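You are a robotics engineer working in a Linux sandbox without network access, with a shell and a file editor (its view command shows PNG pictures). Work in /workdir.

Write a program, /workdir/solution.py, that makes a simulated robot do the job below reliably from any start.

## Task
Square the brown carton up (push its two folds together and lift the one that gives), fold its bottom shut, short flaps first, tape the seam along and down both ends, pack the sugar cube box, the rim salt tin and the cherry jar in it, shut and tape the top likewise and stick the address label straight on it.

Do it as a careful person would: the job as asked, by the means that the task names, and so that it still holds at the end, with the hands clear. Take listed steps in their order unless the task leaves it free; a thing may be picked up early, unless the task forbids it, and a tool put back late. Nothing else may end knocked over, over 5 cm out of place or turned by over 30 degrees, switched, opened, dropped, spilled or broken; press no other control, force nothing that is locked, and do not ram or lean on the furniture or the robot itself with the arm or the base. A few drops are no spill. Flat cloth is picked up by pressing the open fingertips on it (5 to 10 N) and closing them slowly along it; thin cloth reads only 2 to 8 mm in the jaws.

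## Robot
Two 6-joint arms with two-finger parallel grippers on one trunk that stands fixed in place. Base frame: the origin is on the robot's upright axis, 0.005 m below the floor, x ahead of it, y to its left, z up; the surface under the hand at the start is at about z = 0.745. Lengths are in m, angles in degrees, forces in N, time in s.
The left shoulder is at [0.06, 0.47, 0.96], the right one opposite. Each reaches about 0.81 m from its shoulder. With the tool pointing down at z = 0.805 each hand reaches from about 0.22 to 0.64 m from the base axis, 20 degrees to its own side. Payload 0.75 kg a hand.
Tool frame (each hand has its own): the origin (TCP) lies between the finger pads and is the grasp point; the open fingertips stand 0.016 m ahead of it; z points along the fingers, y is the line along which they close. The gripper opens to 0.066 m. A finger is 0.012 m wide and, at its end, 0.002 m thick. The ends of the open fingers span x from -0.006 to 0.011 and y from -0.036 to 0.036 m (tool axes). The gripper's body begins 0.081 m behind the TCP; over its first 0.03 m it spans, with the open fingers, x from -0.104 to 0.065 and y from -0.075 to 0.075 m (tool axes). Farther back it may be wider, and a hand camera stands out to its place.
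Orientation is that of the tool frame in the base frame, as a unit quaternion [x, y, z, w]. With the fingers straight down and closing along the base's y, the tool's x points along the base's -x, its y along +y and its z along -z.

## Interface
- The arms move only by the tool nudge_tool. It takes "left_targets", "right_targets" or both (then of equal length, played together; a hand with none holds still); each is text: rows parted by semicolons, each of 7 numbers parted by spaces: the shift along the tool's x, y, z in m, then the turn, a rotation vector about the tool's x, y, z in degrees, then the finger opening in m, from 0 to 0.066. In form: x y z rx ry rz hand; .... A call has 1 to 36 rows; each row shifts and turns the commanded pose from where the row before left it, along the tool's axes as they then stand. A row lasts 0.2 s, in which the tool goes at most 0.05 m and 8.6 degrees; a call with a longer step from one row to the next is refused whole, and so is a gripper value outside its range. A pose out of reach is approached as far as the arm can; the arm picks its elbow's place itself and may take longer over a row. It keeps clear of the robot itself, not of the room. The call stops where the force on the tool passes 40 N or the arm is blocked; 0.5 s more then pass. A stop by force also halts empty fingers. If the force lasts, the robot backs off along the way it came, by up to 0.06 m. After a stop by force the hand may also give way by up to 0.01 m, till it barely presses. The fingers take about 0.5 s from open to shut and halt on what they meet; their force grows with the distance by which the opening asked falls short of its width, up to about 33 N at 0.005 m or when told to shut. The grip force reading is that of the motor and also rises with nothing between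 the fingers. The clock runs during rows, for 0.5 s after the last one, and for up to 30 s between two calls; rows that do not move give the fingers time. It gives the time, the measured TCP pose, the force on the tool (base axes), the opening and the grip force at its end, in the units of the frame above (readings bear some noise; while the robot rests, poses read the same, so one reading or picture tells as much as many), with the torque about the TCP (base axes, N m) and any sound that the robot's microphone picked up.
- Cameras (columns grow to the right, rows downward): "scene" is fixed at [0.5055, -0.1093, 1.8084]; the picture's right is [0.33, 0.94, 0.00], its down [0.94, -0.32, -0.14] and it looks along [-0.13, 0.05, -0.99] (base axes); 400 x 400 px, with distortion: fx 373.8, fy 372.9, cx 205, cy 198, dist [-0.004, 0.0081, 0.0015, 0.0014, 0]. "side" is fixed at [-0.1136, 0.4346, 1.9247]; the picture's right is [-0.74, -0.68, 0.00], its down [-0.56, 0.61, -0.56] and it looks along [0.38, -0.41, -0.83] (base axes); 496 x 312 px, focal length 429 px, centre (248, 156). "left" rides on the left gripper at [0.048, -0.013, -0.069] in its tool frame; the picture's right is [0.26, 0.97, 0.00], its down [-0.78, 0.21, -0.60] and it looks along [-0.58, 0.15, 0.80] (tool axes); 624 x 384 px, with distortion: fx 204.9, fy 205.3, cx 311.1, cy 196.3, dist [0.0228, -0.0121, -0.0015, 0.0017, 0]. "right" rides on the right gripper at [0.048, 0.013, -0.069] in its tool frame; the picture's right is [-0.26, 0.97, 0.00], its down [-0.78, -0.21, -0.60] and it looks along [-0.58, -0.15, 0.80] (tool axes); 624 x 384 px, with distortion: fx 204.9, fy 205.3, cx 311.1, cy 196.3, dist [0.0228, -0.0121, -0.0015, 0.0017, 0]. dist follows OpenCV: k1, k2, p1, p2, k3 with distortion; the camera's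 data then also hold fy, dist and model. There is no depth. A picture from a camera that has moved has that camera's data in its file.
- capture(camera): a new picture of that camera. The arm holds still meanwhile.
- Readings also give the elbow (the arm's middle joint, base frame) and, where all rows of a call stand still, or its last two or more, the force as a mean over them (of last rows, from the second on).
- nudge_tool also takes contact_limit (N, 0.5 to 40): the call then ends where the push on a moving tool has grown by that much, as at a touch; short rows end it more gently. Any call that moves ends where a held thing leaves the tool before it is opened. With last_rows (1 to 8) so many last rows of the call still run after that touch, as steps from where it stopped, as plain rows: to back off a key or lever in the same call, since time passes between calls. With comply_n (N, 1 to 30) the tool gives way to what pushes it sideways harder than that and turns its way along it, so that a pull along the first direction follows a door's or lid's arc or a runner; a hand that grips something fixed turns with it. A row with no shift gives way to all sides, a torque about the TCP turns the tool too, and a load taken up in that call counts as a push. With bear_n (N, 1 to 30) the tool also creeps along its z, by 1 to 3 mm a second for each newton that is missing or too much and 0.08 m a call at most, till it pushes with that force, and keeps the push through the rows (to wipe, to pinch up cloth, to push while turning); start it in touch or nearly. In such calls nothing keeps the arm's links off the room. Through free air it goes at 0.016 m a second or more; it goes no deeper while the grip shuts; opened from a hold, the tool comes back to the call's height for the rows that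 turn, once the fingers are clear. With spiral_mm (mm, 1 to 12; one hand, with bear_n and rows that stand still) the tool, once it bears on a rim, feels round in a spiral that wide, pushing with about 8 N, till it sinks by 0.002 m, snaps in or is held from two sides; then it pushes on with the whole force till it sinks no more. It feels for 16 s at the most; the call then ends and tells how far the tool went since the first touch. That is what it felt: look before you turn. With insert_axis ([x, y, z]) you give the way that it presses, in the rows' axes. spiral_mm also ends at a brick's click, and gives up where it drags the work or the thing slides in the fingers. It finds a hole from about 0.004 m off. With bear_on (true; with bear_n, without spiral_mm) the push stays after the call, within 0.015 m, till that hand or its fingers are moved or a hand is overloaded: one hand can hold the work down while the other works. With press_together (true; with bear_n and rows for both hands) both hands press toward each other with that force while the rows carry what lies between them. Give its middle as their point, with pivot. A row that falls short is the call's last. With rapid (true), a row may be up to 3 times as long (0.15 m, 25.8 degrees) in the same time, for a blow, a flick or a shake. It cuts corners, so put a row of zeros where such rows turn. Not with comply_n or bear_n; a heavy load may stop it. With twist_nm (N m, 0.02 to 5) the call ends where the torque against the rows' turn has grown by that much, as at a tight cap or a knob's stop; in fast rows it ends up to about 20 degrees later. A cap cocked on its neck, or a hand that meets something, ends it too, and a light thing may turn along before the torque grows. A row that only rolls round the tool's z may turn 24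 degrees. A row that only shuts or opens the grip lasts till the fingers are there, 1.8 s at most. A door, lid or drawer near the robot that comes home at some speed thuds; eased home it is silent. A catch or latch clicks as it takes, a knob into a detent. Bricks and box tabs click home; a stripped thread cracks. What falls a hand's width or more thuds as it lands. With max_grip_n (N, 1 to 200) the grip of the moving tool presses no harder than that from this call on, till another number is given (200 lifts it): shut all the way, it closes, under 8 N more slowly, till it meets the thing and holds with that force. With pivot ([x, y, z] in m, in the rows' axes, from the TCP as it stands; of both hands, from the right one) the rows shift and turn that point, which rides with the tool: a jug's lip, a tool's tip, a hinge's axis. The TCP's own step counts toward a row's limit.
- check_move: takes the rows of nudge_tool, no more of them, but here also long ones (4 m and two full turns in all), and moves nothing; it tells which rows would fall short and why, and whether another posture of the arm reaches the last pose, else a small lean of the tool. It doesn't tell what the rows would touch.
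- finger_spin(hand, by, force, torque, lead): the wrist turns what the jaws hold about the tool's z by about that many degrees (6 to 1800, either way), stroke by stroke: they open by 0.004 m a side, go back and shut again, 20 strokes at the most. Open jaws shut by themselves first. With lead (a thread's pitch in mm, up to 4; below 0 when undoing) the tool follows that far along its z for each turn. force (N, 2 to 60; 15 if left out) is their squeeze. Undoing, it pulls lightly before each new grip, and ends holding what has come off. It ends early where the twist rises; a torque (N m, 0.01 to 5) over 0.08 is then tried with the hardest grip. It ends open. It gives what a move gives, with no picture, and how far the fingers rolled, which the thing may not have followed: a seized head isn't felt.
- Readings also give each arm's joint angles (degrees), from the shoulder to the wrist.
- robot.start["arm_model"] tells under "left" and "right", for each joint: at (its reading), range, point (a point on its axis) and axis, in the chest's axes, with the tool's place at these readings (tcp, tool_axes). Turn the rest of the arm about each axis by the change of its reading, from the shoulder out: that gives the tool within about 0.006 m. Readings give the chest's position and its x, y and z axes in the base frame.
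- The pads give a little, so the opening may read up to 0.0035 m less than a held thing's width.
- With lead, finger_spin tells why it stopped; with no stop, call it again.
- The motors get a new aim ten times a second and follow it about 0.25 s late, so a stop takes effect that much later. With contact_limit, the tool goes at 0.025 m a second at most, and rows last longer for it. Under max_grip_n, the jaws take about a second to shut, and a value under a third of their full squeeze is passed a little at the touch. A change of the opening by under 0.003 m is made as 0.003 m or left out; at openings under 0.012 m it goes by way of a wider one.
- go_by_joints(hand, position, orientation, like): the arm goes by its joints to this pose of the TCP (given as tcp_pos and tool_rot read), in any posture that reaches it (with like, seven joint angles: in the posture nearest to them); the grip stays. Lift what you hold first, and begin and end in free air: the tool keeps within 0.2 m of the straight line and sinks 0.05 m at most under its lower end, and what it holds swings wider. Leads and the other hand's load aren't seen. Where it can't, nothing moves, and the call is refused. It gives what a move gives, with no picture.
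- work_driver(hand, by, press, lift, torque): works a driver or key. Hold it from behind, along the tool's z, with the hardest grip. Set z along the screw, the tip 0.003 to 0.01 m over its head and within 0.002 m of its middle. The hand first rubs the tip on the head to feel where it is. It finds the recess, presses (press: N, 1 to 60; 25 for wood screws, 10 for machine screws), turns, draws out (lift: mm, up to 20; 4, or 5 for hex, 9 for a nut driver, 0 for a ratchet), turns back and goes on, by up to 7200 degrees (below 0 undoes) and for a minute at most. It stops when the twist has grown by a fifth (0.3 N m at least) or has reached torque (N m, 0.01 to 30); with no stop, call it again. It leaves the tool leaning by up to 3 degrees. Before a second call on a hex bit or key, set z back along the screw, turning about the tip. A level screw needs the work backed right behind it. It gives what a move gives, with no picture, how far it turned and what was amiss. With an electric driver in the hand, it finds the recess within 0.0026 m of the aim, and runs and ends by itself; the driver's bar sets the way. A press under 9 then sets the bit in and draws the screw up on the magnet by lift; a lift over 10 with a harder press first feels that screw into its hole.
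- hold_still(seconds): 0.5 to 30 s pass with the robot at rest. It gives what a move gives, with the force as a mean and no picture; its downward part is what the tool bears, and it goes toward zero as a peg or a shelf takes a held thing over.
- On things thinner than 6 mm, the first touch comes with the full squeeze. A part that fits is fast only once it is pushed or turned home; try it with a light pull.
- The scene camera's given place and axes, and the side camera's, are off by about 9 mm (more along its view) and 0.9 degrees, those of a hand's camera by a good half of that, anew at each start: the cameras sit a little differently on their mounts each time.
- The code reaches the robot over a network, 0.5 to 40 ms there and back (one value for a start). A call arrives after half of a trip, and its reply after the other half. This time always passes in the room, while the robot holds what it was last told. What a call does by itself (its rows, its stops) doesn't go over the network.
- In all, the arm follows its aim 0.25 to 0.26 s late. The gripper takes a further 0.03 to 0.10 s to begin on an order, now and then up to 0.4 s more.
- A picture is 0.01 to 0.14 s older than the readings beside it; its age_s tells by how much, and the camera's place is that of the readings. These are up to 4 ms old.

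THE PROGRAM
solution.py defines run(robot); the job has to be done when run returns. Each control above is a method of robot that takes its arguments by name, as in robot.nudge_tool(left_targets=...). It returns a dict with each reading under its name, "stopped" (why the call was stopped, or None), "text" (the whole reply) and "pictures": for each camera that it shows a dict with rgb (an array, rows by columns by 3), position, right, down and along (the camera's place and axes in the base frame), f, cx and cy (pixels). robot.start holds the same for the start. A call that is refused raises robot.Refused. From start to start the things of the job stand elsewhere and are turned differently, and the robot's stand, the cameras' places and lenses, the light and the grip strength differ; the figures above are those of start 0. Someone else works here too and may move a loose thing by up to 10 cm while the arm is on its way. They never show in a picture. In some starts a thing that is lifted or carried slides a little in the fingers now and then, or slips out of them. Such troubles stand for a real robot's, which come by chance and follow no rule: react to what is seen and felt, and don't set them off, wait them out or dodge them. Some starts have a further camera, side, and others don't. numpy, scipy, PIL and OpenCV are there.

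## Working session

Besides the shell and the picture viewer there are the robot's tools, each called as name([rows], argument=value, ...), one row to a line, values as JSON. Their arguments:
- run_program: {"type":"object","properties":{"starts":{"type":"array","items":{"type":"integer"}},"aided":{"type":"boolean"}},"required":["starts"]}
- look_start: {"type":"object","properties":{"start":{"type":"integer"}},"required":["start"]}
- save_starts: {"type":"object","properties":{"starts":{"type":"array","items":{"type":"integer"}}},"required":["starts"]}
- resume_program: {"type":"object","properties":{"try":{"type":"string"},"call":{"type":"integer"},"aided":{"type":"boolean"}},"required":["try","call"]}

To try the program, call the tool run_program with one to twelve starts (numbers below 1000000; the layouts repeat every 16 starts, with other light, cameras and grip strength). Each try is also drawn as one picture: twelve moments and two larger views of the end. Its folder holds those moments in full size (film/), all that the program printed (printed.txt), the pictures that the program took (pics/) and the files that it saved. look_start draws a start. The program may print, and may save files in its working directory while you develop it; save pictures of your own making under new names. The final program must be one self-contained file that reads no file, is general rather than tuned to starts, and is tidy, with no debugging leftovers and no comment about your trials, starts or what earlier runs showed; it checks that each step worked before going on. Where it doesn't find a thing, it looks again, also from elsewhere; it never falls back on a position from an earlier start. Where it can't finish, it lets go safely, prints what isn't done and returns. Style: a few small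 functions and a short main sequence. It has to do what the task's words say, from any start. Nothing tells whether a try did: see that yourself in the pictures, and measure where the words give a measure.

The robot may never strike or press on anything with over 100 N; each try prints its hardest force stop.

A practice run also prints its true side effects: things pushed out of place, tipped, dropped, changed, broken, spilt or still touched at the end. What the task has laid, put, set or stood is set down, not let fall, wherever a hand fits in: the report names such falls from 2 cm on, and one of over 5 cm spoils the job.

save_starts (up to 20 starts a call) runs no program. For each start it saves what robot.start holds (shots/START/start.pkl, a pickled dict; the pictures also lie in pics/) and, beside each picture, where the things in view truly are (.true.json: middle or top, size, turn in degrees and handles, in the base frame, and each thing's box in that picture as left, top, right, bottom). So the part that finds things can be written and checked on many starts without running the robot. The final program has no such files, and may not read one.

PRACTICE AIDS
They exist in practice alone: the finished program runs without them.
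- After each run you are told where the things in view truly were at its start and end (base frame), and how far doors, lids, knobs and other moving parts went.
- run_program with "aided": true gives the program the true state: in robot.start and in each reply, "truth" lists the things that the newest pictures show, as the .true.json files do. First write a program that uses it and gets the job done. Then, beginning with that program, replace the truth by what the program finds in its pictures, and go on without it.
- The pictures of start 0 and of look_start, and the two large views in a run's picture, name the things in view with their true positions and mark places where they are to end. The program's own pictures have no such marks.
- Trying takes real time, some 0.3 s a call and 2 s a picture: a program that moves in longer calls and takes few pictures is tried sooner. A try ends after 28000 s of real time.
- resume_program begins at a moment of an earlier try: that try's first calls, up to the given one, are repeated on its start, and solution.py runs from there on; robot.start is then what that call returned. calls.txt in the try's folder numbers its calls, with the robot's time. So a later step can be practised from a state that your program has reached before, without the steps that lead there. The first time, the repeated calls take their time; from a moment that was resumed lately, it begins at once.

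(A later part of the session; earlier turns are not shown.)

```bash
cd /workdir && cat src/40_carton.py && cat src/90_main.py
```

```text
# ---------------------------------------------------------------- squaring and turning the carton

ACROSS, ASLANT = (-72, -82, -62, -92, -102), (-48, -56, -40, -64)


def at_left_fold(flat, dip, z, lean=0):
    return flat @ shift(0, 0.125, z) @ turn(Y, -lean) @ tips((0, 0, 0), -90, dip)


def at_left_wall(flat, angle):
    """The fingertips on their way up the left wall when that has risen by an angle, the far one leading at first."""
    height, dip, lead = (np.interp(angle, (52, 70, 90, 116), row) for row in ((0.014, 0.045, 0.078, 0.078), (77, 62, 45, 36), (1, 0.7, 0, 0)))
    point = (0.012, 0.119, 0.0035) + height * heading(-90, -angle) + 0.005 * heading(90, angle - 90)
    return flat @ shift(*point) @ turn(Y, -28 * lead) @ tips((0, 0, 0), -90, dip, 35 * lead) @ shift(y=-0.015)


def astride_fold(flat, angle, inward=0.0, swivel=80):
    """The open hand with one finger against the right fold and the other over the top wall, when the fold is open by an angle.

    While the carton is nearly flat the hand swivels, so that the finger's hard side pushes rather than its pad.
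    Later it tilts the other finger clear, so that the corner does not wedge between the two."""
    swivel, tilt = np.interp(angle, (25, 55), (swivel, 0)), np.interp(angle, (50, 76, 108, 120), (12, 19, 19, 13))
    cos, sin, _ = heading(angle)
    y = -0.12 - (0.17 - inward) * cos + min(0.002 - 0.0035 * sin, (0.01 * cos - 0.0035) / sin) - 0.0067 * np.sin(np.radians(swivel))
    return flat @ tips((0, y, max((0.17 - inward) * sin - 0.006, 0.003)), 90 - swivel, 90 - tilt, 90) @ shift(y=OPEN / 2)


def meet_folds(rig, flat, gap, swivel, dip=77, lean=0):
    """Sets the left fingers down at a gap from the flat carton's left fold and pushes it nearly there.

    Gives the pose in which it would touch them."""
    left, right = rig.arms
    left.grip, right.grip = 0.03 - 0.0008 * lean, OPEN
    stops = [at_left_fold(flat @ shift(y=gap), dip, z, lean) for z in (0.03, 0.012, 0)]
    meets = [astride_fold(flat @ shift(0, y, z), 2, 0, swivel) for y, z in ((-0.014, 0.025), (-0.014, 0.006), (-0.014, 0), (gap - 0.009, 0))]
    rig.enter({left: stops, right: meets})
    rig.move({left: stops[1:2], right: meets[1:2]}, step=0.007)
    for arm in rig.arms:
        rig.touch_table(arm)
    rig.move({right: meets[2:]}, step=0.007)
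    return flat @ shift(y=gap)


def slide_flat(rig, flat, end, gap, lean, dip, x):
    """Slides the flat carton over the table, held lightly by its folds."""
    left, right = rig.arms
    rig.fill(apply(flat.pose @ shift(y=gap - 0.009 - AMPLE), flat.points[flat.points[:, 1] > 0]))
    start, end = meet_folds(rig, flat.pose @ shift(x), gap, 0, dip, lean), end @ shift(x)
    rig.feel({left: -0.001 * start[:3, 1], right: 0.001 * start[:3, 1]}, 14, 0.003)
    start = start @ shift(y=(inverse(start) @ (left.aim - at_left_fold(start, dip, 0, lean)))[1, 3])
    rig.move({left: [at_left_fold(end, 77, 0.0015)], right: [end @ inverse(start) @ right.aim]}, step=0.005, degrees=2)
    rig.move({right: [astride_fold(end, 4, -0.015, 0)]}, step=0.006)


def lift_fold(rig, flat):
    """Pushes the flat carton's folds together, ever harder, and lifts the right one till it gives."""
    left, right = rig.arms

    def reach(*stages):
        rig.move({right: [astride_fold(flat, *stage) for stage in stages]}, step=0.004)
        return np.linalg.norm(apply(left.pose, (0, 0, 0.016)) - apply(right.pose, (0, -OPEN / 2, 0.008)))

    width = reach((2, 0.012))
    for squeeze in (0.025, 0.033, 0.041):
        if reach((8, squeeze), (14, squeeze), (22, 0.014), (32, 0.009)) < width - 0.005:
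            return
    reach((3, 0.008), (3, -0.015))
    raise Failed("the fold did not give")


def bend_past_square(rig, flat):
    """Leans the walls over as far as they go, so that they spring back to square."""
    left, right = rig.arms
    rig.fill(apply(flat @ shift(y=0.119) @ turn(X, 45), grid(span(UNFOLDED, 0.035), np.arange(0.02, 0.171, 0.025), [0])))
    rig.bear(right, 6)
    rig.move({left: [left.aim @ shift(z=-0.02), flat @ tips((0, 0.27, 0.2), -90, 40)]}, step=0.02)
    rig.move({right: [astride_fold(flat, angle) for angle in (120, 126, 132, 137, 137, 137)]}, step=0.008)
    right.push = np.zeros(3)
    rig.move({right: [astride_fold(flat @ shift(z=0.0004 * (135 - angle)), angle) for angle in range(135, 84, -10)]}, step=0.008)


def open_flat(rig, flat, x, away):
    """Opens the flat carton into a square tube, which slides `away` to the right meanwhile. Gives the tube's pose."""
    left, right = rig.arms
    flat = meet_folds(rig, flat @ shift(x), 0.009, 80)
    end = flat @ shift(y=-away)
    rig.fill(apply(flat @ shift(-x), grid((-UNFOLDED, UNFOLDED), np.linspace(-0.25, 0.05, 7), (0.01, 0.06, 0.11))))
    rig.stand(apply(end @ shift(-x), ring(0.07, 0, count=4)))
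    lift_fold(rig, flat)
    rig.move({left: [flat @ turn(Y, -lean, (-0.015, 0, 0)) @ at_left_fold(np.eye(4), 77, 0) for lean in (0, 28)],
              right: [astride_fold(flat, *stage) for stage in ((44, 0.006), (50, 0.005))]}, step=0.006, degrees=3.5)
    stages = [(between(flat, end, (angle - 52) / 64), angle) for angle in range(52, 117, 8)]
    rig.move({left: [at_left_wall(*stage) for stage in stages], right: [astride_fold(*stage) for stage in stages]}, step=0.007, degrees=3.5)
    bend_past_square(rig, end)
    return end @ shift(-x) @ turn(Z, -90)


def lay_out(cell):
    """Brings the flat carton to where both hands have room to open it. Gives the way to open it there."""
    flat, things, aways = cell.carton, cell.besides(cell.carton), (0.03, 0.06, 0.09, 0.12)

    def holds(end):
        return itertools.product([flat], [end], (0.009, 0.035, 0.06, 0.09), (0, 15, 28), (77, 98), (0, -0.035, 0.035))

    def open_the_carton(rig, end, away):
        open_flat(rig, end, 0, away)
        rig.also(slide_flat, holds(end))

    for least in (0.006, 0.001, -0.003, -0.006):
        cell.locate(flat)
        way = possible(cell, open_flat, itertools.product([flat.pose], (0, -0.025, 0.025), aways), things, least)
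        if way:
            return way
        end, _ = make_room(cell, open_the_carton, itertools.product(work_places(flat, (5, 15, -5)), aways[1:3]))
        perform(cell, slide_flat, holds(end), things)
        flat.pose = end
    raise Failed("the flat carton does not slide")


def square_up(cell):
    """Opens the flat carton into a tube that lies on its side."""
    flat = cell.carton
    tube = cell.locate(Carton(open_flat(cell, *lay_out(cell)), 90, UNFOLDED, UNFOLDED), flat)
    require(tube is not flat and abs(tube.skew) < 15, "the carton did not open")


def carry(rig, holds, frames, grips, squeeze):
    """Presses the carton between the hands and takes it through some frames, taking up at the second what it has given.

    `holds` gives the hands' routes at a gap from it."""
    left, right = rig.arms
    left.grip, right.grip = grips
    rig.enter(holds(frames, 0.024))
    gap, free = 0.007, np.inf
    for frame, count in zip(frames, (21, 7)):
        along = frame[:3, 0]
        rig.move(holds([frame], gap), step=0.007, degrees=4)
        free = rig.feel({left: 0.001 * along, right: -0.001 * along}, count, squeeze, free)
        gap = (right.aim - holds([frame], 0)[right][0])[:3, 3] @ along
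    rig.move(holds(frames[2:], gap), step=0.007, degrees=4)
    rig.move(holds(frames[-1:], 0.028), step=0.007)


def roll_over(rig, carton, goal, spot, high):
    """Lifts the carton between the fingertips, rolls it over and sets it down as `goal`.

    The end walls are held at a spot (y, z) of the carton. The right hand rolls it, and the left is only a pivot."""
    left, right = rig.arms
    rig.stand(apply(goal.pose, goal.corners * 0.6))
    stages = [(carton, 0), (carton, 0.012), (carton, high), (carton.at(goal.pose), high),
              *((Carton(goal.pose, angle, *carton.ends), 0.018) for angle in np.linspace(carton.roll, goal.roll, 13)), (goal, -0.001)]
    frames = [shift(z=lift) @ stage.frame for stage, lift in stages]
    for frame in frames[1:]:
        rig.fill(apply(frame @ inverse(carton.stance), carton.points))

    def holds(frames, gap):
        half = np.array([LONG + gap, 0.0008 * carton.skew, 0])
        middle = np.r_[np.radians(carton.skew) * spot[0], spot]
        rolled = [frame @ tips(middle + half, 180, 0, 180) for frame in frames]
        return {left: [tips(apply(frame, middle - half), yaw_of(frame), 9) for frame in frames],
                right: [pose @ turn(Y, -8 * pose[2, 0], (0, 0, 0.016)) for pose in rolled]}

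    carry(rig, holds, frames, *((0, 0.022), 0.0075) if SHUT in carton.ends else ((0, OPEN), 0.0065))


def slide(rig, carton, end, dip, aslant):
    """Slides the standing carton over the table, held by its end walls, or by two corners once it is upright."""
    left, right = rig.arms
    route = [between(carton.pose, end, share) for share in np.linspace(0, 1, 5)]
    rig.stand(apply(end, carton.corners * 0.6))
    rig.fill(np.vstack([apply(pose, carton.points) for pose in route[1:]]))
    diagonal = turn(Z, -np.degrees(np.arctan2(WIDE, LONG)))

    def by_walls(frames, gap):
        return {left: [frame @ tips((-LONG - gap, 0, 0.03), 0, dip) for frame in frames],
                right: [frame @ tips((LONG + gap + 0.006, 0, 0.03), 0, 112) for frame in frames]}

    def by_corners(frames, gap):
        def astride(yaw, dip):
            return shift(-gap) @ inverse(diagonal) @ tips((-LONG, WIDE, 0.03) + OPEN / 2 * heading(yaw - 90), -yaw, dip)

        return {left: [frame @ astride(aslant, dip) for frame in frames], right: [frame @ turn(Z, 180) @ astride(aslant, 57 - aslant / 2) for frame in frames]}

    if carton.ends[0] == SHUT:
        carry(rig, by_corners, [pose @ carton.stance @ diagonal for pose in route], (OPEN, OPEN), 0.008)
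    else:
        carry(rig, by_walls, [pose @ carton.stance for pose in route], (0, OPEN), 0.007 if SHUT in carton.ends else 0.0035)


def work_places(carton, yaws):
    """Places for the carton between the two arms, the handiest first."""
    return around(place(0.38, -0.18, carton.pose[2, 3], yaws[0]), np.arange(-0.06, 0.13, 0.02), span(0.125, 0.025), np.subtract(yaws, yaws[0]))


def stand_on_end(cell):
    """Stands the tube up with its bottom flaps on top."""
    def stand_it_up(rig, carton, goal, *way):
        room_to_crease(rig, goal)
        roll_over(rig, carton, goal, *way)

    carton = cell.carton
    goals = [Carton(pose, 0, *carton.ends) for pose in work_places(carton, ACROSS)]
    way = make_room(cell, stand_it_up, itertools.product([carton], goals, [(0.012, 0.03)], (0.02, 0.09)))
    roll_over(cell, *way)
    require(cell.locate(way[1], carton) is way[1], "the carton did not roll over")


def turn_upright(cell):
    """Rolls the carton over onto its taped bottom."""
    def ways(carton):
        return [(carton, Carton(carton.pose, 180 * side, *carton.ends), (0.006 * side, -0.036), 0.02) for side in (1, -1)]

    def turn_it_over(rig, carton):
        room_to_crease(rig, Carton(carton.pose, 0, SHUT, UNFOLDED))
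        rig.also(roll_over, ways(carton))

    carton = bring_carton(cell, ACROSS, turn_it_over)
    perform(cell, roll_over, ways(carton), cell.besides(carton))
    cell.locate(carton)
    require(not cell.shows(TAPED), "the carton did not roll over")
    cell.carton = Carton(carton.pose, 0, SHUT, UNFOLDED)


# ---------------------------------------------------------------- the job

JOB = [("square the carton up", square_up),
       ("fold its bottom shut", stand_on_end, crease, place_for_taping, shut),
       ("tape the bottom", tape),
       ("pack the goods", turn_upright, pack_all),
       ("fold the top shut", crease, place_for_taping, shut),
       ("tape the top", tape),
       ("stick the label on", label),
       ("put the tape gun back", return_gun)]


def attempt(cell, step):
    """Tries a step up to five times, letting go and looking again in between."""
    for _ in range(4):
        with contextlib.suppress(Failed):
            return step(cell)
        arms = [cell.right] if step is tape else cell.arms[::-1]
        cell.let_go(*arms)
        require(all(arm.load is NO_LOAD for arm in arms), "a hand cannot set its load down")
        cell.locate(cell.carton, arms=arms)
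    step(cell)


def run(robot):
    cell, remaining = Cell(robot), list(JOB)
    try:
        survey(cell)
        while remaining:
            for step in remaining[0][1:]:
                attempt(cell, step)
            remaining.pop(0)
    except Failed as trouble:
        print("Stopped because %s. Not done: %s." % (trouble, ", ".join(words for words, *_ in remaining)))
    cell.let_go(cell.right, cell.left)
```

```bash
cd /workdir && cat src/28_cell.py src/30_plan.py src/22_things.py
```

```text
class Cell(Rig):
    """The robot with its cameras and what it knows of its table."""

    def __init__(self, robot):
        super().__init__(robot)
        self.cameras = {arm: Camera(arm.side if arm else "scene", robot.start, arm) for arm in (*self.arms, None)}
        self.things = known_things()
        self.carton = self.things.pop("flat")
        self.table = self.gun_home = self.views = None

    def besides(self, *things):
        return [thing for thing in (self.carton, *self.things.values()) if thing not in things]

    def leave(self, room):
        """Tells a rehearsal of a margin."""

    def fill(self, points):
        """Tells a rehearsal that something will pass through these points."""

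    def avoid(self, arm, thing):
        """Tells a rehearsal that a hand should now be clear of a thing which it touches at other times."""

    def stand(self, points):
        """Tells a rehearsal that these points need the table under them."""

    def holds(self, arm, low, high, name):
        require(low < arm.width < high, "the hand does not hold the " + name)

    def put_back(self, arm):
        """Sets a hand's load down where it was taken."""
        path = arm.climb(arm.taken, arm.fk(arm.taken)[2, 3] + 0.105)
        if apart(arm.aim, arm.fk(arm.taken))[0] > 0.12:
            self.descend({arm: path[-1]})
        self.swing({arm: arm.taken}, 0.6)
        arm.load = NO_LOAD
        self.jaws(arm, min(arm.width + 0.024, OPEN))
        self.play({arm: path})

    def let_go(self, *arms):
        """Frees hands after a step that went wrong, as far as they can move."""
        for arm in arms:
            arm.push = np.zeros(3)
            with contextlib.suppress(Failed):
                if arm.load is not NO_LOAD and not arm.lost_load:
                    self.put_back(arm)
                arm.load = NO_LOAD
                self.jaws(arm, max(arm.grip, 0.02))
                self.move({arm: [shift(z=0.01) @ arm.aim @ shift(z=-0.03)]})
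            with contextlib.suppress(Failed):
                self.park(arm)

    def feel(self, steps, count, give, free=np.inf):
        """Moves hands on by small steps until they lag by `give` more than in free air. Gives their lag in free air."""
        def lag():
            return sum((arm.aim - arm.pose)[:3, 3] @ unit(step) for arm, step in steps.items())

        for _ in range(count):
            if lag() > free + give:
                return free
            self.move({arm: [shift(*step) @ arm.aim] for arm, step in steps.items()})
            free = min(free, lag())
        raise Failed("the fingers met nothing")

    def touch_table(self, arm):
        """Corrects an arm's height by touching the table."""
        lever = np.linalg.norm((arm.aim[:3, 3] - arm.shoulder)[:2])
        self.feel({arm: -0.004 * lever * Z}, 20, 0.007 * lever)
        corners = apply(arm.pose, grid((-0.006, 0.006), (-arm.grip / 2, arm.grip / 2), [0.016]))
        error = corners[:, 2].min() - self.carton.pose[2, 3]
        require(error < 0.006, "the fingers do not get down to the table")
        arm.shoulder, arm.sent, arm.goal = arm.shoulder - error * Z, shift(z=-error) @ arm.sent, arm.reading

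    def look(self, *arms):
        self.wait()
        return [self.cameras[arm].look(self.robot) for arm in arms]

    def watch(self, arms, point, distance, swerve=0):
        """Turns empty hands toward a point from some distance."""
        self.rise(*arms)
        for arm in arms:
            arm.grip = OPEN
        self.enter({arm: [viewpoint(arm, point, distance, swerve)] for arm in arms})

    def find(self, thing, views, near, reach, arms):
        """Finds a thing in some views, and looks again from elsewhere while they do not show it."""
        swerves = [-25, 25, 0]
        while not (views and thing.spot(views, near, reach)):
            require(swerves, "the %s is not to be seen" % thing.name)
            self.watch(arms, near, 0.36, swerves.pop())
            views += self.look(*arms, None)

    def confirm(self, arm, thing):
        """Takes a last look at a thing under the hand. Fails, after finding it anew, if it has been moved."""
        before, views = thing.pose, self.look(arm)
        seen = thing.spot(views, before[:3, 3], 0.004, 0.66) or thing.spot(views, before[:3, 3], 0.03, 0.42)
        if not seen:
            self.find(thing, [], before[:3, 3], 0.2, [arm])
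        require(seen and np.all(np.less(apart(before, thing.pose), (0.018, 12))), "the %s has been moved" % thing.name)

    def locate(self, *shapes, arms=None):
        """Finds the carton near where it should be, in the one of these shapes that fits best."""
        arms, views = arms or self.arms, []
        for swerve in (0, 25, -25):
            self.watch(arms, apply(shapes[0].pose, 0.06 * Z), 0.37, swerve)
            views += self.look(*arms, None)
            fits = [fit_carton(views, shape) for shape in shapes]
            best = np.argmax([hits for *_, hits in fits])
            if fits[best][2] > 50:
                self.carton, self.views = shapes[best], views
                self.carton.pose, self.carton.skew, _ = fits[best]
                return self.carton
        raise Failed("the carton is not to be seen")

    def shows(self, marks):
        """Whether the carton had these marks on it when it was last located."""
        (x, y, z), steps = self.carton.frame[:3, 3], span(0.008, 0.004)
        return search(self.views, marks, z, x + steps, y + steps, [yaw_of(self.carton.pose)])[1] > 0.4


def viewpoint(arm, point, distance, swerve):
    """A pose within easy reach in which the hand points at a point."""
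    bearing = np.degrees(np.arctan2(*(point - arm.shoulder)[1::-1])) + swerve
    for dip in (62, 52, 72, 44, 82, 36, 92):
        pose = tool(point, bearing, dip) @ shift(0.12 * distance, 0, -distance)
        if any(arm.leeway([q]) > 0.01 and (arm.chain(q)[1][3] - arm.shoulder) @ heading(bearing) > 0.1 for q in arm.postures(pose)):
            break
    return pose


def fit_carton(views, carton):
    """The carton's pose and skew in degrees as the views show it, and how many points of its outline agree."""
    poses = around(carton.pose, span(0.12, 0.015), span(0.12, 0.015), span(28, 7))
    corners, scores = np.array([apply(pose, carton.corners) for pose in poses]), np.zeros(len(poses))
    for view in views:
        mixes, _, normals = outline(view, corners[0])
        pixels = view.project(mixes @ corners)
        for gap in (0.008, 0.02):
            step = normals * gap * view.camera.focal / np.linalg.norm(mixes @ corners[0] - view.pose[:3, 3], axis=1)[:, None]
            inner, outer = (sample(view.figure, pixels + side * step) for side in (-1, 1))
            scores += np.nansum(inner - outer, 1) + np.nansum(np.minimum(inner - 0.7, 0), 1)
    rough = poses[np.argmax(scores)]

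    def body(numbers):
        x, y, yaw, skew = numbers
        return apply(rough @ place(x, y, 0, yaw), carton.corners + np.radians(skew) * carton.shear)

    (x, y, yaw, skew), hits = fit_edges(views, body, np.array([0.02, 0.02, 8, 5]), (14, 8, 5, 4))
    return rough @ place(x, y, 0, yaw), skew, hits


def survey(cell):
    """Looks over the whole table, calibrates the robot and finds everything."""
    for arm in cell.arms:
        cell.resync(arm)
    cell.rise(*cell.arms)
    views = []
    for i, pair in enumerate(SURVEY):
        cell.swing({arm: arm.postures(tool(view[:3], *view[3:]))[0] for arm, view in zip(cell.arms, pair)})
        views += cell.look(*cell.arms, *[None] * (i % 6 == 1))
    flat = cell.carton
    cell.find(flat, views, np.array([0.38, -0.16, 0.74]), 0.24, cell.arms)
    flat.pose = calibrate(views, flat.pose)
    for name, thing in cell.things.items():
        x, y = {"gun": (0.45, -0.58), "leaflet": (0.7, -0.25)}.get(name, (0.45, 0.18))
        cell.find(thing, views, np.array([x, y, flat.pose[2, 3]]), 0.32, [cell.left if y > 0 else cell.right])
    feet = [apply(thing.pose, thing.points * (0.8 if thing is flat else 1)) for thing in cell.besides()]
    cell.table = cv2.convexHull(np.vstack(feet)[:, :2].astype(np.float32))
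    cell.gun_home = cell.things["gun"].pose


# ---------------------------------------------------------------- planning

AMPLE = 0.015
ROBOT_BASE = [(-0.3, -0.8, 0.78), (0.186, 0.8, 0.846)]


class Rehearsal(Rig):
    """Goes through motions in thought and keeps the least room that they leave. Fails where that gets too small."""

    def __init__(self, cell, things, least):
        self.arms = self.left, self.right = [copy.copy(arm) for arm in cell.arms]
        self.cell, self.things, self.least, self.room = cell, things, least, AMPLE
        solids = [(np.eye(4), np.array(ROBOT_BASE))] + [(thing.pose, box) for thing in things for box in thing.boxes]
        self.frames = np.array([inverse(pose @ shift(*box.mean(0))) for pose, box in solids])
        self.halves = np.array([np.diff(box, axis=0) / 2 for _, box in solids])

    def leave(self, room):
        self.room = min(self.room, room)
        require(self.room > self.least, "there is no room")

    def also(self, motion, options, things=None):
        """Counts the room that a separate motion has at best."""
        self.leave(rehearse(self.cell, motion, options, self.things if things is None else things, self.least)[1])

    def fill(self, points, radii=0.0):
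        out = np.abs(points @ self.frames[:, :3, :3].transpose(0, 2, 1) + self.frames[:, None, :3, 3]) - self.halves
        self.leave(np.min(np.linalg.norm(np.maximum(out, 0), axis=2) + np.minimum(out.max(2), 0) - radii))

    def avoid(self, arm, thing):
        other, balls = Rehearsal(self.cell, [thing], self.least), arm.balls(arm.q)
        other.fill(balls[:, :3], balls[:, 3])
        self.leave(other.room)

    def stand(self, points):
        self.leave(AMPLE + min(cv2.pointPolygonTest(self.cell.table, (x, y), True) for x, y, _ in points) / 3)

    def look(self, *arms):
        return []

    def confirm(self, arm, thing):
        pass

    def holds(self, arm, low, high, name):
        pass

    def feel(self, steps, count, give, free=None):
        self.move({arm: [shift(*count / 3 * step) @ arm.aim] for arm, step in steps.items()})

    def touch_table(self, arm):
        self.move({arm: [shift(z=-0.012) @ arm.aim]})

    def trace(self, routes, step, degrees):
        paths = super().trace(routes, 0.03, 12)
        self.leave(min(arm.leeway([arm.q, *path]) for arm, path in paths.items()))
        return paths

    def play(self, paths, **options):
        for arm, path in paths.items():
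            balls = np.vstack([arm.balls(q) for q in path])
            self.fill(balls[:, :3], balls[:, 3])
            self.jump(arm, path[-1])
        left, right = (arm.balls(arm.q) for arm in self.arms)
        self.leave(0.005 + np.min(np.linalg.norm(left[:, None, :3] - right[:, :3], axis=2) - left[:, 3:] - right[:, 3]))

    def jump(self, arm, q):
        arm.goal = arm.reading = q - arm.offset
        return True

    def swing(self, goals, degrees=None):
        super().swing(goals, 15)


def rehearse(cell, motion, options, things, least=-0.004):
    """The best of the first options for a motion among some things, and the room it leaves. The less room, the more are tried."""
    best = None
    for i, option in enumerate(options):
        rehearsal = Rehearsal(cell, things, least)
        with contextlib.suppress(Failed):
            motion(rehearsal, *option)
            best, least = (option, rehearsal.room), rehearsal.room + 0.001
        if best and least >= 0.8 * AMPLE * 0.99 ** i:
            break
    if not best:
        raise Cramped("there is no room to " + motion.__name__.replace("_", " "))
    return best


def possible(cell, motion, options, things, least):
    try:
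        return rehearse(cell, motion, options, things, least)[0]
    except Failed:
        return None


def choose(cell, motion, options, things, least=-0.004):
    return rehearse(cell, motion, options, things, least)[0]


def perform(cell, motion, options, things):
    option = choose(cell, motion, options, things)
    motion(cell, *option)
    return option


# ---------------------------------------------------------------- the things of the job

LONG, WIDE, SHUT, UNFOLDED = 0.124, 0.089, 0.0585, 0.142
FLAT = np.array([(side * x, y, z) for side in (-1, 1) for x, y, z in (
    (0.141, 0.118, 0), (0.141, 0.118, 0.004), (0.137, 0.118, 0.007), (0.141, -0.052, 0.012),
    (0.141, -0.288, 0.013), (0.137, -0.288, 0.007), (0.141, -0.119, 0))])


class Thing:
    """Something on the table: its looks, the boxes that hold it, and its level pose once that is known."""

    def __init__(self, name, marks, boxes, pitch, yaws=ROUND):
        self.name, self.marks, self.boxes, self.pitch, self.yaws = name, marks, np.array(boxes), pitch, np.array(yaws)
        self.pose = None

    @property
    def points(self):
        return np.vstack([grid(*np.linspace(*box, 4).T) for box in self.boxes])

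    def at(self, pose):
        """The same thing, imagined elsewhere."""
        other = copy.copy(self)
        other.pose = pose
        return other

    def grown(self):
        return Thing(self.name, None, self.boxes + [[-0.008], [0.008]], None).at(self.pose)

    def spot(self, views, near, reach, least=0.3):
        """Looks for the thing within some reach of a point of the table. False if the views do not show it there."""
        steps = span(reach, self.pitch)
        pose, score = search(views, self.marks, near[2], near[0] + steps, near[1] + steps, self.yaws)
        if score > least:
            self.pose = pose if self.pose is None else alike(pose, self.pose)
        return score > least


class Carton(Thing):
    """The squared carton. In its own frame x runs along the seams and z toward the flaps that are next to shut;
    its ends lie `below` and `above` its middle, and it is rolled about x."""

    def __init__(self, pose, roll, below, above):
        self.roll, self.ends, self.skew = roll, (below, above), 0.0
        own = np.r_[grid((-LONG, LONG), (-0.084, 0.084), (0.004 - below, above - 0.004)), grid((-0.119, 0.119), (-WIDE, WIDE), (-below, above))]
        self.stance = shift(z=-apply(turn(X, roll), own)[:, 2].min()) @ turn(X, roll)
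        self.corners, self.shear = apply(self.stance, own), np.outer(own[:, 1], X)
        super().__init__("carton", None, [[self.corners.min(0), self.corners.max(0)]], None)
        self.pose = pose

    @property
    def frame(self):
        return self.pose @ self.stance


def known_things():
    drawings = [(u, v, 0) for v, row in ((0.225, (-0.14, -0.043, 0.055, 0.153)), (0.135, (-0.143, -0.045, 0.055)), (0.062, (-0.085, 0.103)))
                for u in row]
    board = shift(-0.0965) @ turn(Y, -62) @ turn(Z, -90)
    text, handle = line(-0.027, 0.027, 0.0085, 0.034), line(-0.145, -0.04, -0.019, 0.045)
    things = {
        "flat": Thing("flat carton", [(*border(-0.142, 0.142, -0.29, 0.12, 0, gap), WARM, 0.25) for gap in (0.045, 0.02)],
                      [[(-0.142, -0.29, 0), (0.142, 0.12, 0.013)]], 0.02, range(-48, 49, 8)),
        "sugar": Thing("sugar cube box",
                       [(text, text + 0.011 * Y, RED, 0.12), (text, text - 0.011 * Y, RED, 0.12),
                        (line(-0.04, 0.04, -0.005, 0.034), line(-0.04, 0.04, -0.0105, 0.034), BRIGHT, 0.15),
                        (*border(-0.045, 0.045, -0.025, 0.025, 0.034, 0.003), None, 0.15)],
                       [[(-0.045, -0.025, 0), (0.045, 0.025, 0.034)]], 0.007, range(0, 360, 15)),
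        "tin": Thing("rim salt tin",
                     [(arc(0.027, 0.017, 50), arc(0.045, 0, 80), GREEN, 0.25), (arc(0.027, 0.017, 50), arc(0.005, 0.034, 50), GREEN, 0.25),
                      (arc(0.0265, 0.026, 65), arc(0.023, 0.034, 70), GREEN, 0.2), (arc(0.026, 0.009, 65), arc(0.03, 0.001, 75), GREEN, 0.2),
                      (ring(0.024, 0.034), ring(0.029, 0.034), None, 0.2)],
                     [[(-0.027, -0.027, 0), (0.027, 0.027, 0.034)]], 0.008),
        "jar": Thing("cherry jar",
                     [(ring(0.008, 0.06), ring(0.042, 0.06), YELLOW, 0.5), (ring(0.016, 0.06), ring(0.034, 0.055), YELLOW, 0.5),
                      (ring(0.0205, 0.06), ring(0.0275, 0.056), YELLOW, 0.5)],
                     [[(-0.025, -0.025, 0), (0.025, 0.025, 0.06)]], 0.008),
        "feeder": Thing("label feeder",
                        [(grid([-0.005, 0.02, 0.04], [-0.027, 0.027], [0.075]), grid([-0.005, 0.02, 0.04], [-0.049, 0.049], [0.075]), BRIGHT, 0.8),
                         (grid([0.04], [-0.027, 0, 0.027], [0.075]), grid([0.071], [-0.045, 0, 0.045], [0.075]), BRIGHT, 0.8),
                         (*border(-0.057, 0.057, -0.038, 0.038, 0.075, 0.003), BRIGHT, 0.7)],
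                        [[(-0.033, -0.06, 0), (0.085, 0.06, 0.075)], [(-0.057, -0.038, 0.07), (0, 0.038, 0.075)]], 0.01, range(-90, 91, 10)),
        "gun": Thing("tape gun",
                     [(ring(0.018, 0.054, 0.036, 0.008), ring(0.075, 0.054, 0.036, 0.008), RED, 0.35),
                      (np.r_[handle, handle], np.r_[handle - 0.035 * Y, handle + 0.035 * Y], RED, 0.35),
                      (ring(0.033, 0.054, 0.036, 0.008), ring(0.042, 0.054, 0.036, 0.008), RED - YELLOW, 0.5),
                      (np.r_[handle - 0.007 * Y, handle + 0.007 * Y], np.r_[handle - 0.015 * Y, handle + 0.015 * Y], None, 0.4)],
                     [[(-0.154, -0.03, 0), (-0.02, -0.008, 0.045)], [(-0.022, -0.047, 0), (0.088, 0.063, 0.058)],
                      [(0.07, -0.063, 0), (0.154, 0.01, 0.058)]], 0.015, range(-90, 91, 8)),
        "leaflet": Thing("leaflet", [(apply(board, drawings), apply(board @ shift(*off), drawings), WARM, 0.3)
                                     for off in ((-0.045, 0.04), (0.045, -0.045), (0.05, 0.03), (-0.05, -0.035))],
                         [[(-0.0965 + 0.0235 * i, -0.21, 0), (0.0965, 0.21, 0.0442 * (i + 1))] for i in range(6)], 0.02, range(-40, 41, 8))}
    things["flat"].corners, things["flat"].shear = FLAT, 0 * FLAT
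    return things
```

```bash
cd /workdir && cat src/45_flaps.py src/50_tape.py
```

```text
# ---------------------------------------------------------------- folding the flaps

def on_flap(inward, angle, reach, along, gap):
    """A point a gap outside the flap that folds along `inward`, when that is folded by an angle."""
    cos, sin = np.cos(np.radians(angle)), np.sin(np.radians(angle))
    hinge = -inward * (0.122, 0.087, 0) + Z * (0.056 if inward[1] else 0.0515) + along * np.abs(np.cross(Z, inward))
    return hinge + reach * (sin * inward + cos * Z) + gap * (sin * Z - cos * inward)


def crease_short_flaps(rig, frame, fold, roll):
    """Folds both short flaps in by an angle and lets them spring back. With a roll, the right hand pushes with a pad."""
    left, right = rig.arms
    left.grip, right.grip = OPEN, 0.05 if roll else 0.0

    def left_tips(angle, gap):
        return tips(on_flap(X, angle, 0.064, 0, gap + 0.003), 0, np.interp(angle, (0, 30, 70), (3, 21, 55)))

    def right_tips(angle, gap):
        side = 0.002 if roll else np.interp(angle, (0, 90), (0.012, 0.003))
        return shift(-right.grip / 2) @ tips(on_flap(-X, angle, np.interp(angle, (0, 60), (0.068, 0.061)), 0, gap + side), 0, 90, roll)

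    def routes(stages):
        return {left: [frame @ left_tips(*stage) for stage in stages], right: [frame @ right_tips(*stage) for stage in stages]}

    folding = routes([(0, 0.022), *((angle, 0) for angle in range(0, fold + 1, 10))])
    rig.enter(folding)
    rig.move(folding, step=0.008)
    rig.move(routes([(angle, 0) for angle in range(fold, fold // 3, -12)]), step=0.008)
    rig.move({left: [shift(z=0.01) @ left.aim @ shift(z=-0.06)], right: [shift(z=0.07) @ right.aim]}, step=0.02)


def press_front_flap(rig, frame):
    right = rig.right
    route = [frame @ tips(on_flap(Y, angle, np.interp(angle, (40, 70), (0.071, 0.062)), np.interp(angle, (70, 80), (-0.07, 0.05)), gap),
                          90, np.interp(angle, (0, 60, 80, 90), (45, 60, 60, 80)))
             for angle, gap in ((0, 0.04), *((angle, 0.002) for angle in range(0, 91, 10)))]
    right.grip = 0.03
    rig.enter({right: route}, frame[2, 3] + 0.19)
    rig.move({right: route})


def press_back_flap(rig, frame):
    """Presses the back flap down with the left hand, which stays astride the seam and relieves the right."""
    left = rig.left
    route = [frame @ tips(on_flap(-Y, angle, 0.065, -0.048, gap), -28, 40) @ shift(y=-0.034)
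             for angle, gap in ((25, 0.03), *((angle, 0.004) for angle in range(30, 91, 10)))]
    left.grip = OPEN
    rig.enter({left: route}, frame[2, 3] + 0.19)
    rig.move({left: route})
    rig.bear(left, 8)
    rig.rise(rig.right)


def fold_long_flaps(rig, frame):
    """Folds the long flaps over the short ones, which the right hand holds down meanwhile."""
    left, right = rig.arms
    pinch = [frame @ shift(x, 0.087, 0.056) @ turn(X, angle) @ tips([0, 0, 0.06], 0, 12)
             for x, angle in ((-0.17, 0), *((-0.09, angle) for angle in range(0, 71, 10)))]
    wedge = [frame @ shift(0.065, y, z) @ turn(X, 30) @ tips([0, 0, 0], 0, 51, -90) @ shift(y=0.019)
             for y, z in ((0.027, 0.19), (0.027, 0.047), (0.013, 0.097), (0.013, 0.19))]
    left.grip, right.grip = 0.05, 0.036
    rig.enter({left: pinch}, frame[2, 3] + 0.1)
    rig.move({left: pinch[1:2]})
    rig.jaws(left, 0)
    rig.holds(left, 0.0005, 0.008, "flap")
    rig.enter({right: wedge}, frame[2, 3] + 0.19)
    rig.move({right: wedge[1:2]})
    rig.move({left: pinch[1:6]}, step=0.008, degrees=4)
    rig.move({right: wedge[2:]})
    rig.move({left: pinch[6:]}, step=0.008, degrees=4)
    press_front_flap(rig, frame)
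    rig.jaws(left, 0.02)
    rig.move({left: [left.aim @ shift(z=-0.07)]})
    press_back_flap(rig, frame)


def bring_carton(cell, yaws, work):
    """Slides the carton to the handiest place at one of these angles with room for some work on it, unless it has that."""
    carton = cell.carton

    def ways(end):
        return [(carton, end, dip, aslant) for dip, aslant in ((9, 45), (35, 45), (9, 25), (30, 25), (45, 30))]

    def work_on_the_carton(rig, end):
        rig.fill(apply(end, carton.points))
        work(rig, carton.at(end))
        rig.also(slide, ways(end))

    for least, worth in ((0.005, (0.015, 5)), (0.001, (0.008, 3)), *[(-0.003, (0.004, 2))] * 3):
        if min(yaws) - 6 < yaw_of(carton.pose) < max(yaws) + 6 and possible(cell, work, [(carton,)], cell.besides(carton), least):
            return carton
        end, = make_room(cell, work_on_the_carton, zip(work_places(carton, yaws)))
        if np.any(np.greater(apart(carton.pose, end), worth)):
            perform(cell, slide, ways(end), cell.besides(carton))
            carton.pose = end
            cell.locate(carton)
    raise Failed("the carton does not slide")


def creasings(carton):
    """The options for each pass over the short flaps. An untaped carton gets a gentle one first."""
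    passes = ((30, (90, -90)), (110, [0]))[SHUT in carton.ends:]
    return [[(carton.frame, fold, roll) for roll in rolls] for fold, rolls in passes]


def room_to_crease(rig, carton):
    for options in creasings(carton):
        rig.also(crease_short_flaps, options)


def crease(cell):
    """Folds the short flaps at the carton's upper end."""
    for i in range(len(creasings(cell.carton))):
        carton = bring_carton(cell, ACROSS, room_to_crease)
        perform(cell, crease_short_flaps, creasings(carton)[i], cell.besides(carton))
        cell.locate(carton)


def place_for_taping(cell):
    def close(rig, carton):
        fold_long_flaps(rig, carton.frame)
        for droop in (21, 0):
            hold_gun(rig.right, inverse(GUN_GRASP) @ turn(Y, droop, GUN_PADS))
            run_tape(rig, carton.frame, 106, 15)

    bring_carton(cell, ASLANT, close)


def shut(cell):
    """Folds the long flaps down; the left hand stays on them."""
    carton = cell.carton
    fold_long_flaps(cell, carton.frame)
    cell.locate(Carton(carton.pose, 0, carton.ends[0], SHUT), arms=[cell.right])


def tape(cell):
    """Tapes the seam. If the left hand has had to let go of the flaps, they are pressed down again first."""
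    carton, gun = cell.carton, cell.things["gun"]
    if not cell.left.push.any():
        if cell.shows(TAPED):
            return
        press_front_flap(cell, carton.frame)
        press_back_flap(cell, carton.frame)
        cell.locate(carton, arms=[cell.right])
    free(cell, gun, take_gun, lambda moved: [(moved,)])
    take_gun(cell, gun)
    perform(cell, run_tape, itertools.product([carton.frame], (118, 106), (0, 15, 30)), cell.besides(carton, gun))
    cell.put_back(cell.right)
    cell.locate(carton)
    require(cell.shows(TAPED), "the tape is not on the seam")


# ---------------------------------------------------------------- the tape gun

GUN_GRASP = tips([-0.034, -0.019, 0.0186], 0, 56, 180)
GUN_PADS, GUN_HUB = (-0.033, 0, 0.022), ring(0.038, 0.053, 0.036, 0.008, 100)
GUN_BALLS = np.array([(0.01, 0, 0.029, 0), (-0.14, -0.019, 0.029, 0.018), (-0.1, -0.019, 0.029, 0.018), (0.11, -0.025, 0.029, 0.028),
                      (0.14, -0.051, 0.012, 0.013), (0.14, -0.051, 0.046, 0.013),
                      *((*point, 0.031) for point in ring(0.027, 0.029, 0.033, 0.008, 6))])
TAPED = [(line(-0.11, 0.11, 0, SHUT), line(-0.11, 0.11, y, SHUT), WARM, 0.25) for y in (-0.05, 0.05)]
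ROLLER, ON_WALL, ON_TOP = shift(0.14, -0.051, 0.029), LONG + 0.0125, SHUT + 0.012


def shove_gun(rig, gun, end, roll):
    """Slides the tape gun over the table by its handle."""
    right, grasp = rig.right, tips([-0.052, -0.019, 0.018], 0, 90, roll)
    rig.stand(apply(end, [(0.033, 0.008, 0), (-0.06, 0, 0)]))
    right.grip = 0.05
    rig.enter({right: [shift(z=0.15) @ gun.pose @ grasp, gun.pose @ grasp, end @ grasp]})
    rig.confirm(right, gun)
    rig.move({right: [gun.pose @ shift(z=0.05) @ grasp, gun.pose @ grasp]})
    rig.jaws(right, 0)
    rig.holds(right, 0.015, 0.028, gun.name)
    rig.move({right: [between(gun.pose, end, share) @ grasp for share in (0.5, 1)]}, step=0.008, degrees=2)
    rig.jaws(right, 0.05)
    rig.move({right: [shift(z=0.15) @ end @ grasp]}, step=0.02)


def hold_gun(arm, seat):
    """Notes that a hand holds the tape gun at a pose in the tool's frame."""
    arm.held, arm.load = seat, (0.42, np.c_[apply(seat, GUN_BALLS[:, :3]), GUN_BALLS[:, 3]])


def check_gun(rig):
    """Measures how the tape gun has slid and swung in the fingers, by the outline of its roll's red hub."""
    right = rig.right
    rig.holds(right, 0.015, 0.028, "tape gun")
    for view in rig.look(right):
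        view.figure = np.clip((view.tone - view.camera.card) @ RED / 0.5, 0, 1.1)
        fits = []
        for rough in (-10, 0, 10, 20):
            def seat(numbers):
                return inverse(GUN_GRASP) @ shift(*numbers[:3]) @ turn(Y, rough + numbers[3], GUN_PADS)

            numbers, hits = fit_edges([view], lambda trial: apply(right.pose @ seat(trial), GUN_HUB),
                                      np.array([0.01, 0.004, 0.01, 10]), (36, 24, 14, 8, 5, 4))
            fits.append((hits, seat(numbers * (1, 0, 1, 1))))
        hits, seat = max(fits, key=lambda fit: fit[0])
        require(hits > 20, "the tape gun has slipped in the fingers")
        hold_gun(right, seat)


def take_gun(rig, gun):
    """Lifts the tape gun by its handle, close to the roll."""
    right = rig.right
    right.grip = 0.045
    rig.enter({right: [gun.pose @ shift(-0.03, 0, 0.15) @ GUN_GRASP, gun.pose @ GUN_GRASP]})
    rig.confirm(right, gun)
    rig.move({right: [gun.pose @ shift(z=0.07) @ GUN_GRASP, gun.pose @ GUN_GRASP]})
    rig.jaws(right, 0)
    rig.holds(right, 0.015, 0.028, gun.name)
    right.taken = right.q
    hold_gun(right, inverse(GUN_GRASP))
    rig.move({right: [gun.pose @ shift(z=0.09) @ GUN_GRASP]}, step=0.008)
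    check_gun(rig)


def return_gun(cell):
    gun = cell.things["gun"]
    if np.any(np.greater(apart(gun.pose, cell.gun_home), (0.025, 12))):
        perform(cell, remove, removals(gun, cell.gun_home), cell.besides(gun))
        gun.pose = cell.gun_home
        cell.confirm(cell.right, gun)


def roller_at(frame, seat, x, z, angle, push_x=0.0, push_z=0.0):
    """The hand's pose that has the gun's roller at (x, z) of the carton with its handle at an angle from the way it goes,
    allowing for how the grip gives under the roller's push."""
    handle = -heading(0, angle)
    roller = shift(x, 0, z)
    roller[:3, :3] = np.column_stack([-handle, np.cross(Y, handle), -Y])
    hand, push = roller @ inverse(seat @ ROLLER), np.array([push_x, 0, push_z])
    pads = apply(hand, (0, 0, 0.012))
    return frame @ shift(*0.002 * push) @ turn(hand[:3, 0], 20 * np.cross(roller[:3, 3] - pads, push) @ hand[:3, 0], pads) @ hand


def run_tape(rig, frame, angle, aside):
    """Rolls tape up the far end wall, along the seam and down the near one, and cuts it, while the left hand holds the carton."""
    left, right = rig.arms
    low = max(0.015, ROBOT_BASE[1][2] - 0.031 - frame[2, 3])
    onto = [(0.16, 0.12, 100), (0.155, 0.012, angle), (ON_WALL, 0.012, angle)]
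    up = [(ON_WALL, 0.012, angle, -4.5), (ON_WALL, 0.048, angle, -4.5), (ON_WALL, ON_TOP, angle - 8, -3),
          (0.095, ON_TOP, 84, 0, -6), (0.06, ON_TOP, 80, 0, -6)]
    along = [(-0.122, ON_TOP, 80, 0, -6), (-0.122, ON_TOP, 78), (-0.13, ON_TOP, 45), (-0.141, 0.064, 25), (-0.142, 0.04, 22),
             (-ON_WALL, 0.04, 22, 4.5), (-ON_WALL, low, 22, 4.5)]
    cut = [(-0.142, low, 40), (-0.15, 0, 65), (-0.165, -0.015, 75)]

    def route(stages):
        return [roller_at(frame, right.held, *stage) for stage in stages]

    rig.enter({right: route(onto + up + along + cut)})
    check_gun(rig)
    rig.move({right: route(onto)})
    rig.leave(0.1 * (right.goal[2] - PUSHING_ELBOW))
    rig.bear(left, 18)
    rig.move({right: route(up)}, step=0.005, degrees=2.5)
    rig.bear(left, 0)
    left.grip, beside = 0.0, frame @ tips([-0.03, 0.066, 0.06], -35, 32, -30)
    rig.move({left: [shift(z=0.025) @ left.aim, shift(z=0.02) @ beside, beside]})
    rig.bear(left, 22)
    rig.move({right: route(along)}, step=0.005, degrees=2.5)
    away = frame @ shift(*-0.075 * heading(-aside)) @ inverse(frame) @ route(cut)[-1]
    rig.move({right: [*route(cut), away]}, step=0.006, degrees=3)
    rig.move({right: [shift(z=0.06) @ away, *route([(-0.17, 0.11, 75), (0.05, 0.12, 80)])]}, step=0.015)
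    rig.bear(left, 0)
    rig.move({left: [shift(z=0.03) @ beside @ shift(z=-0.03)]})
```

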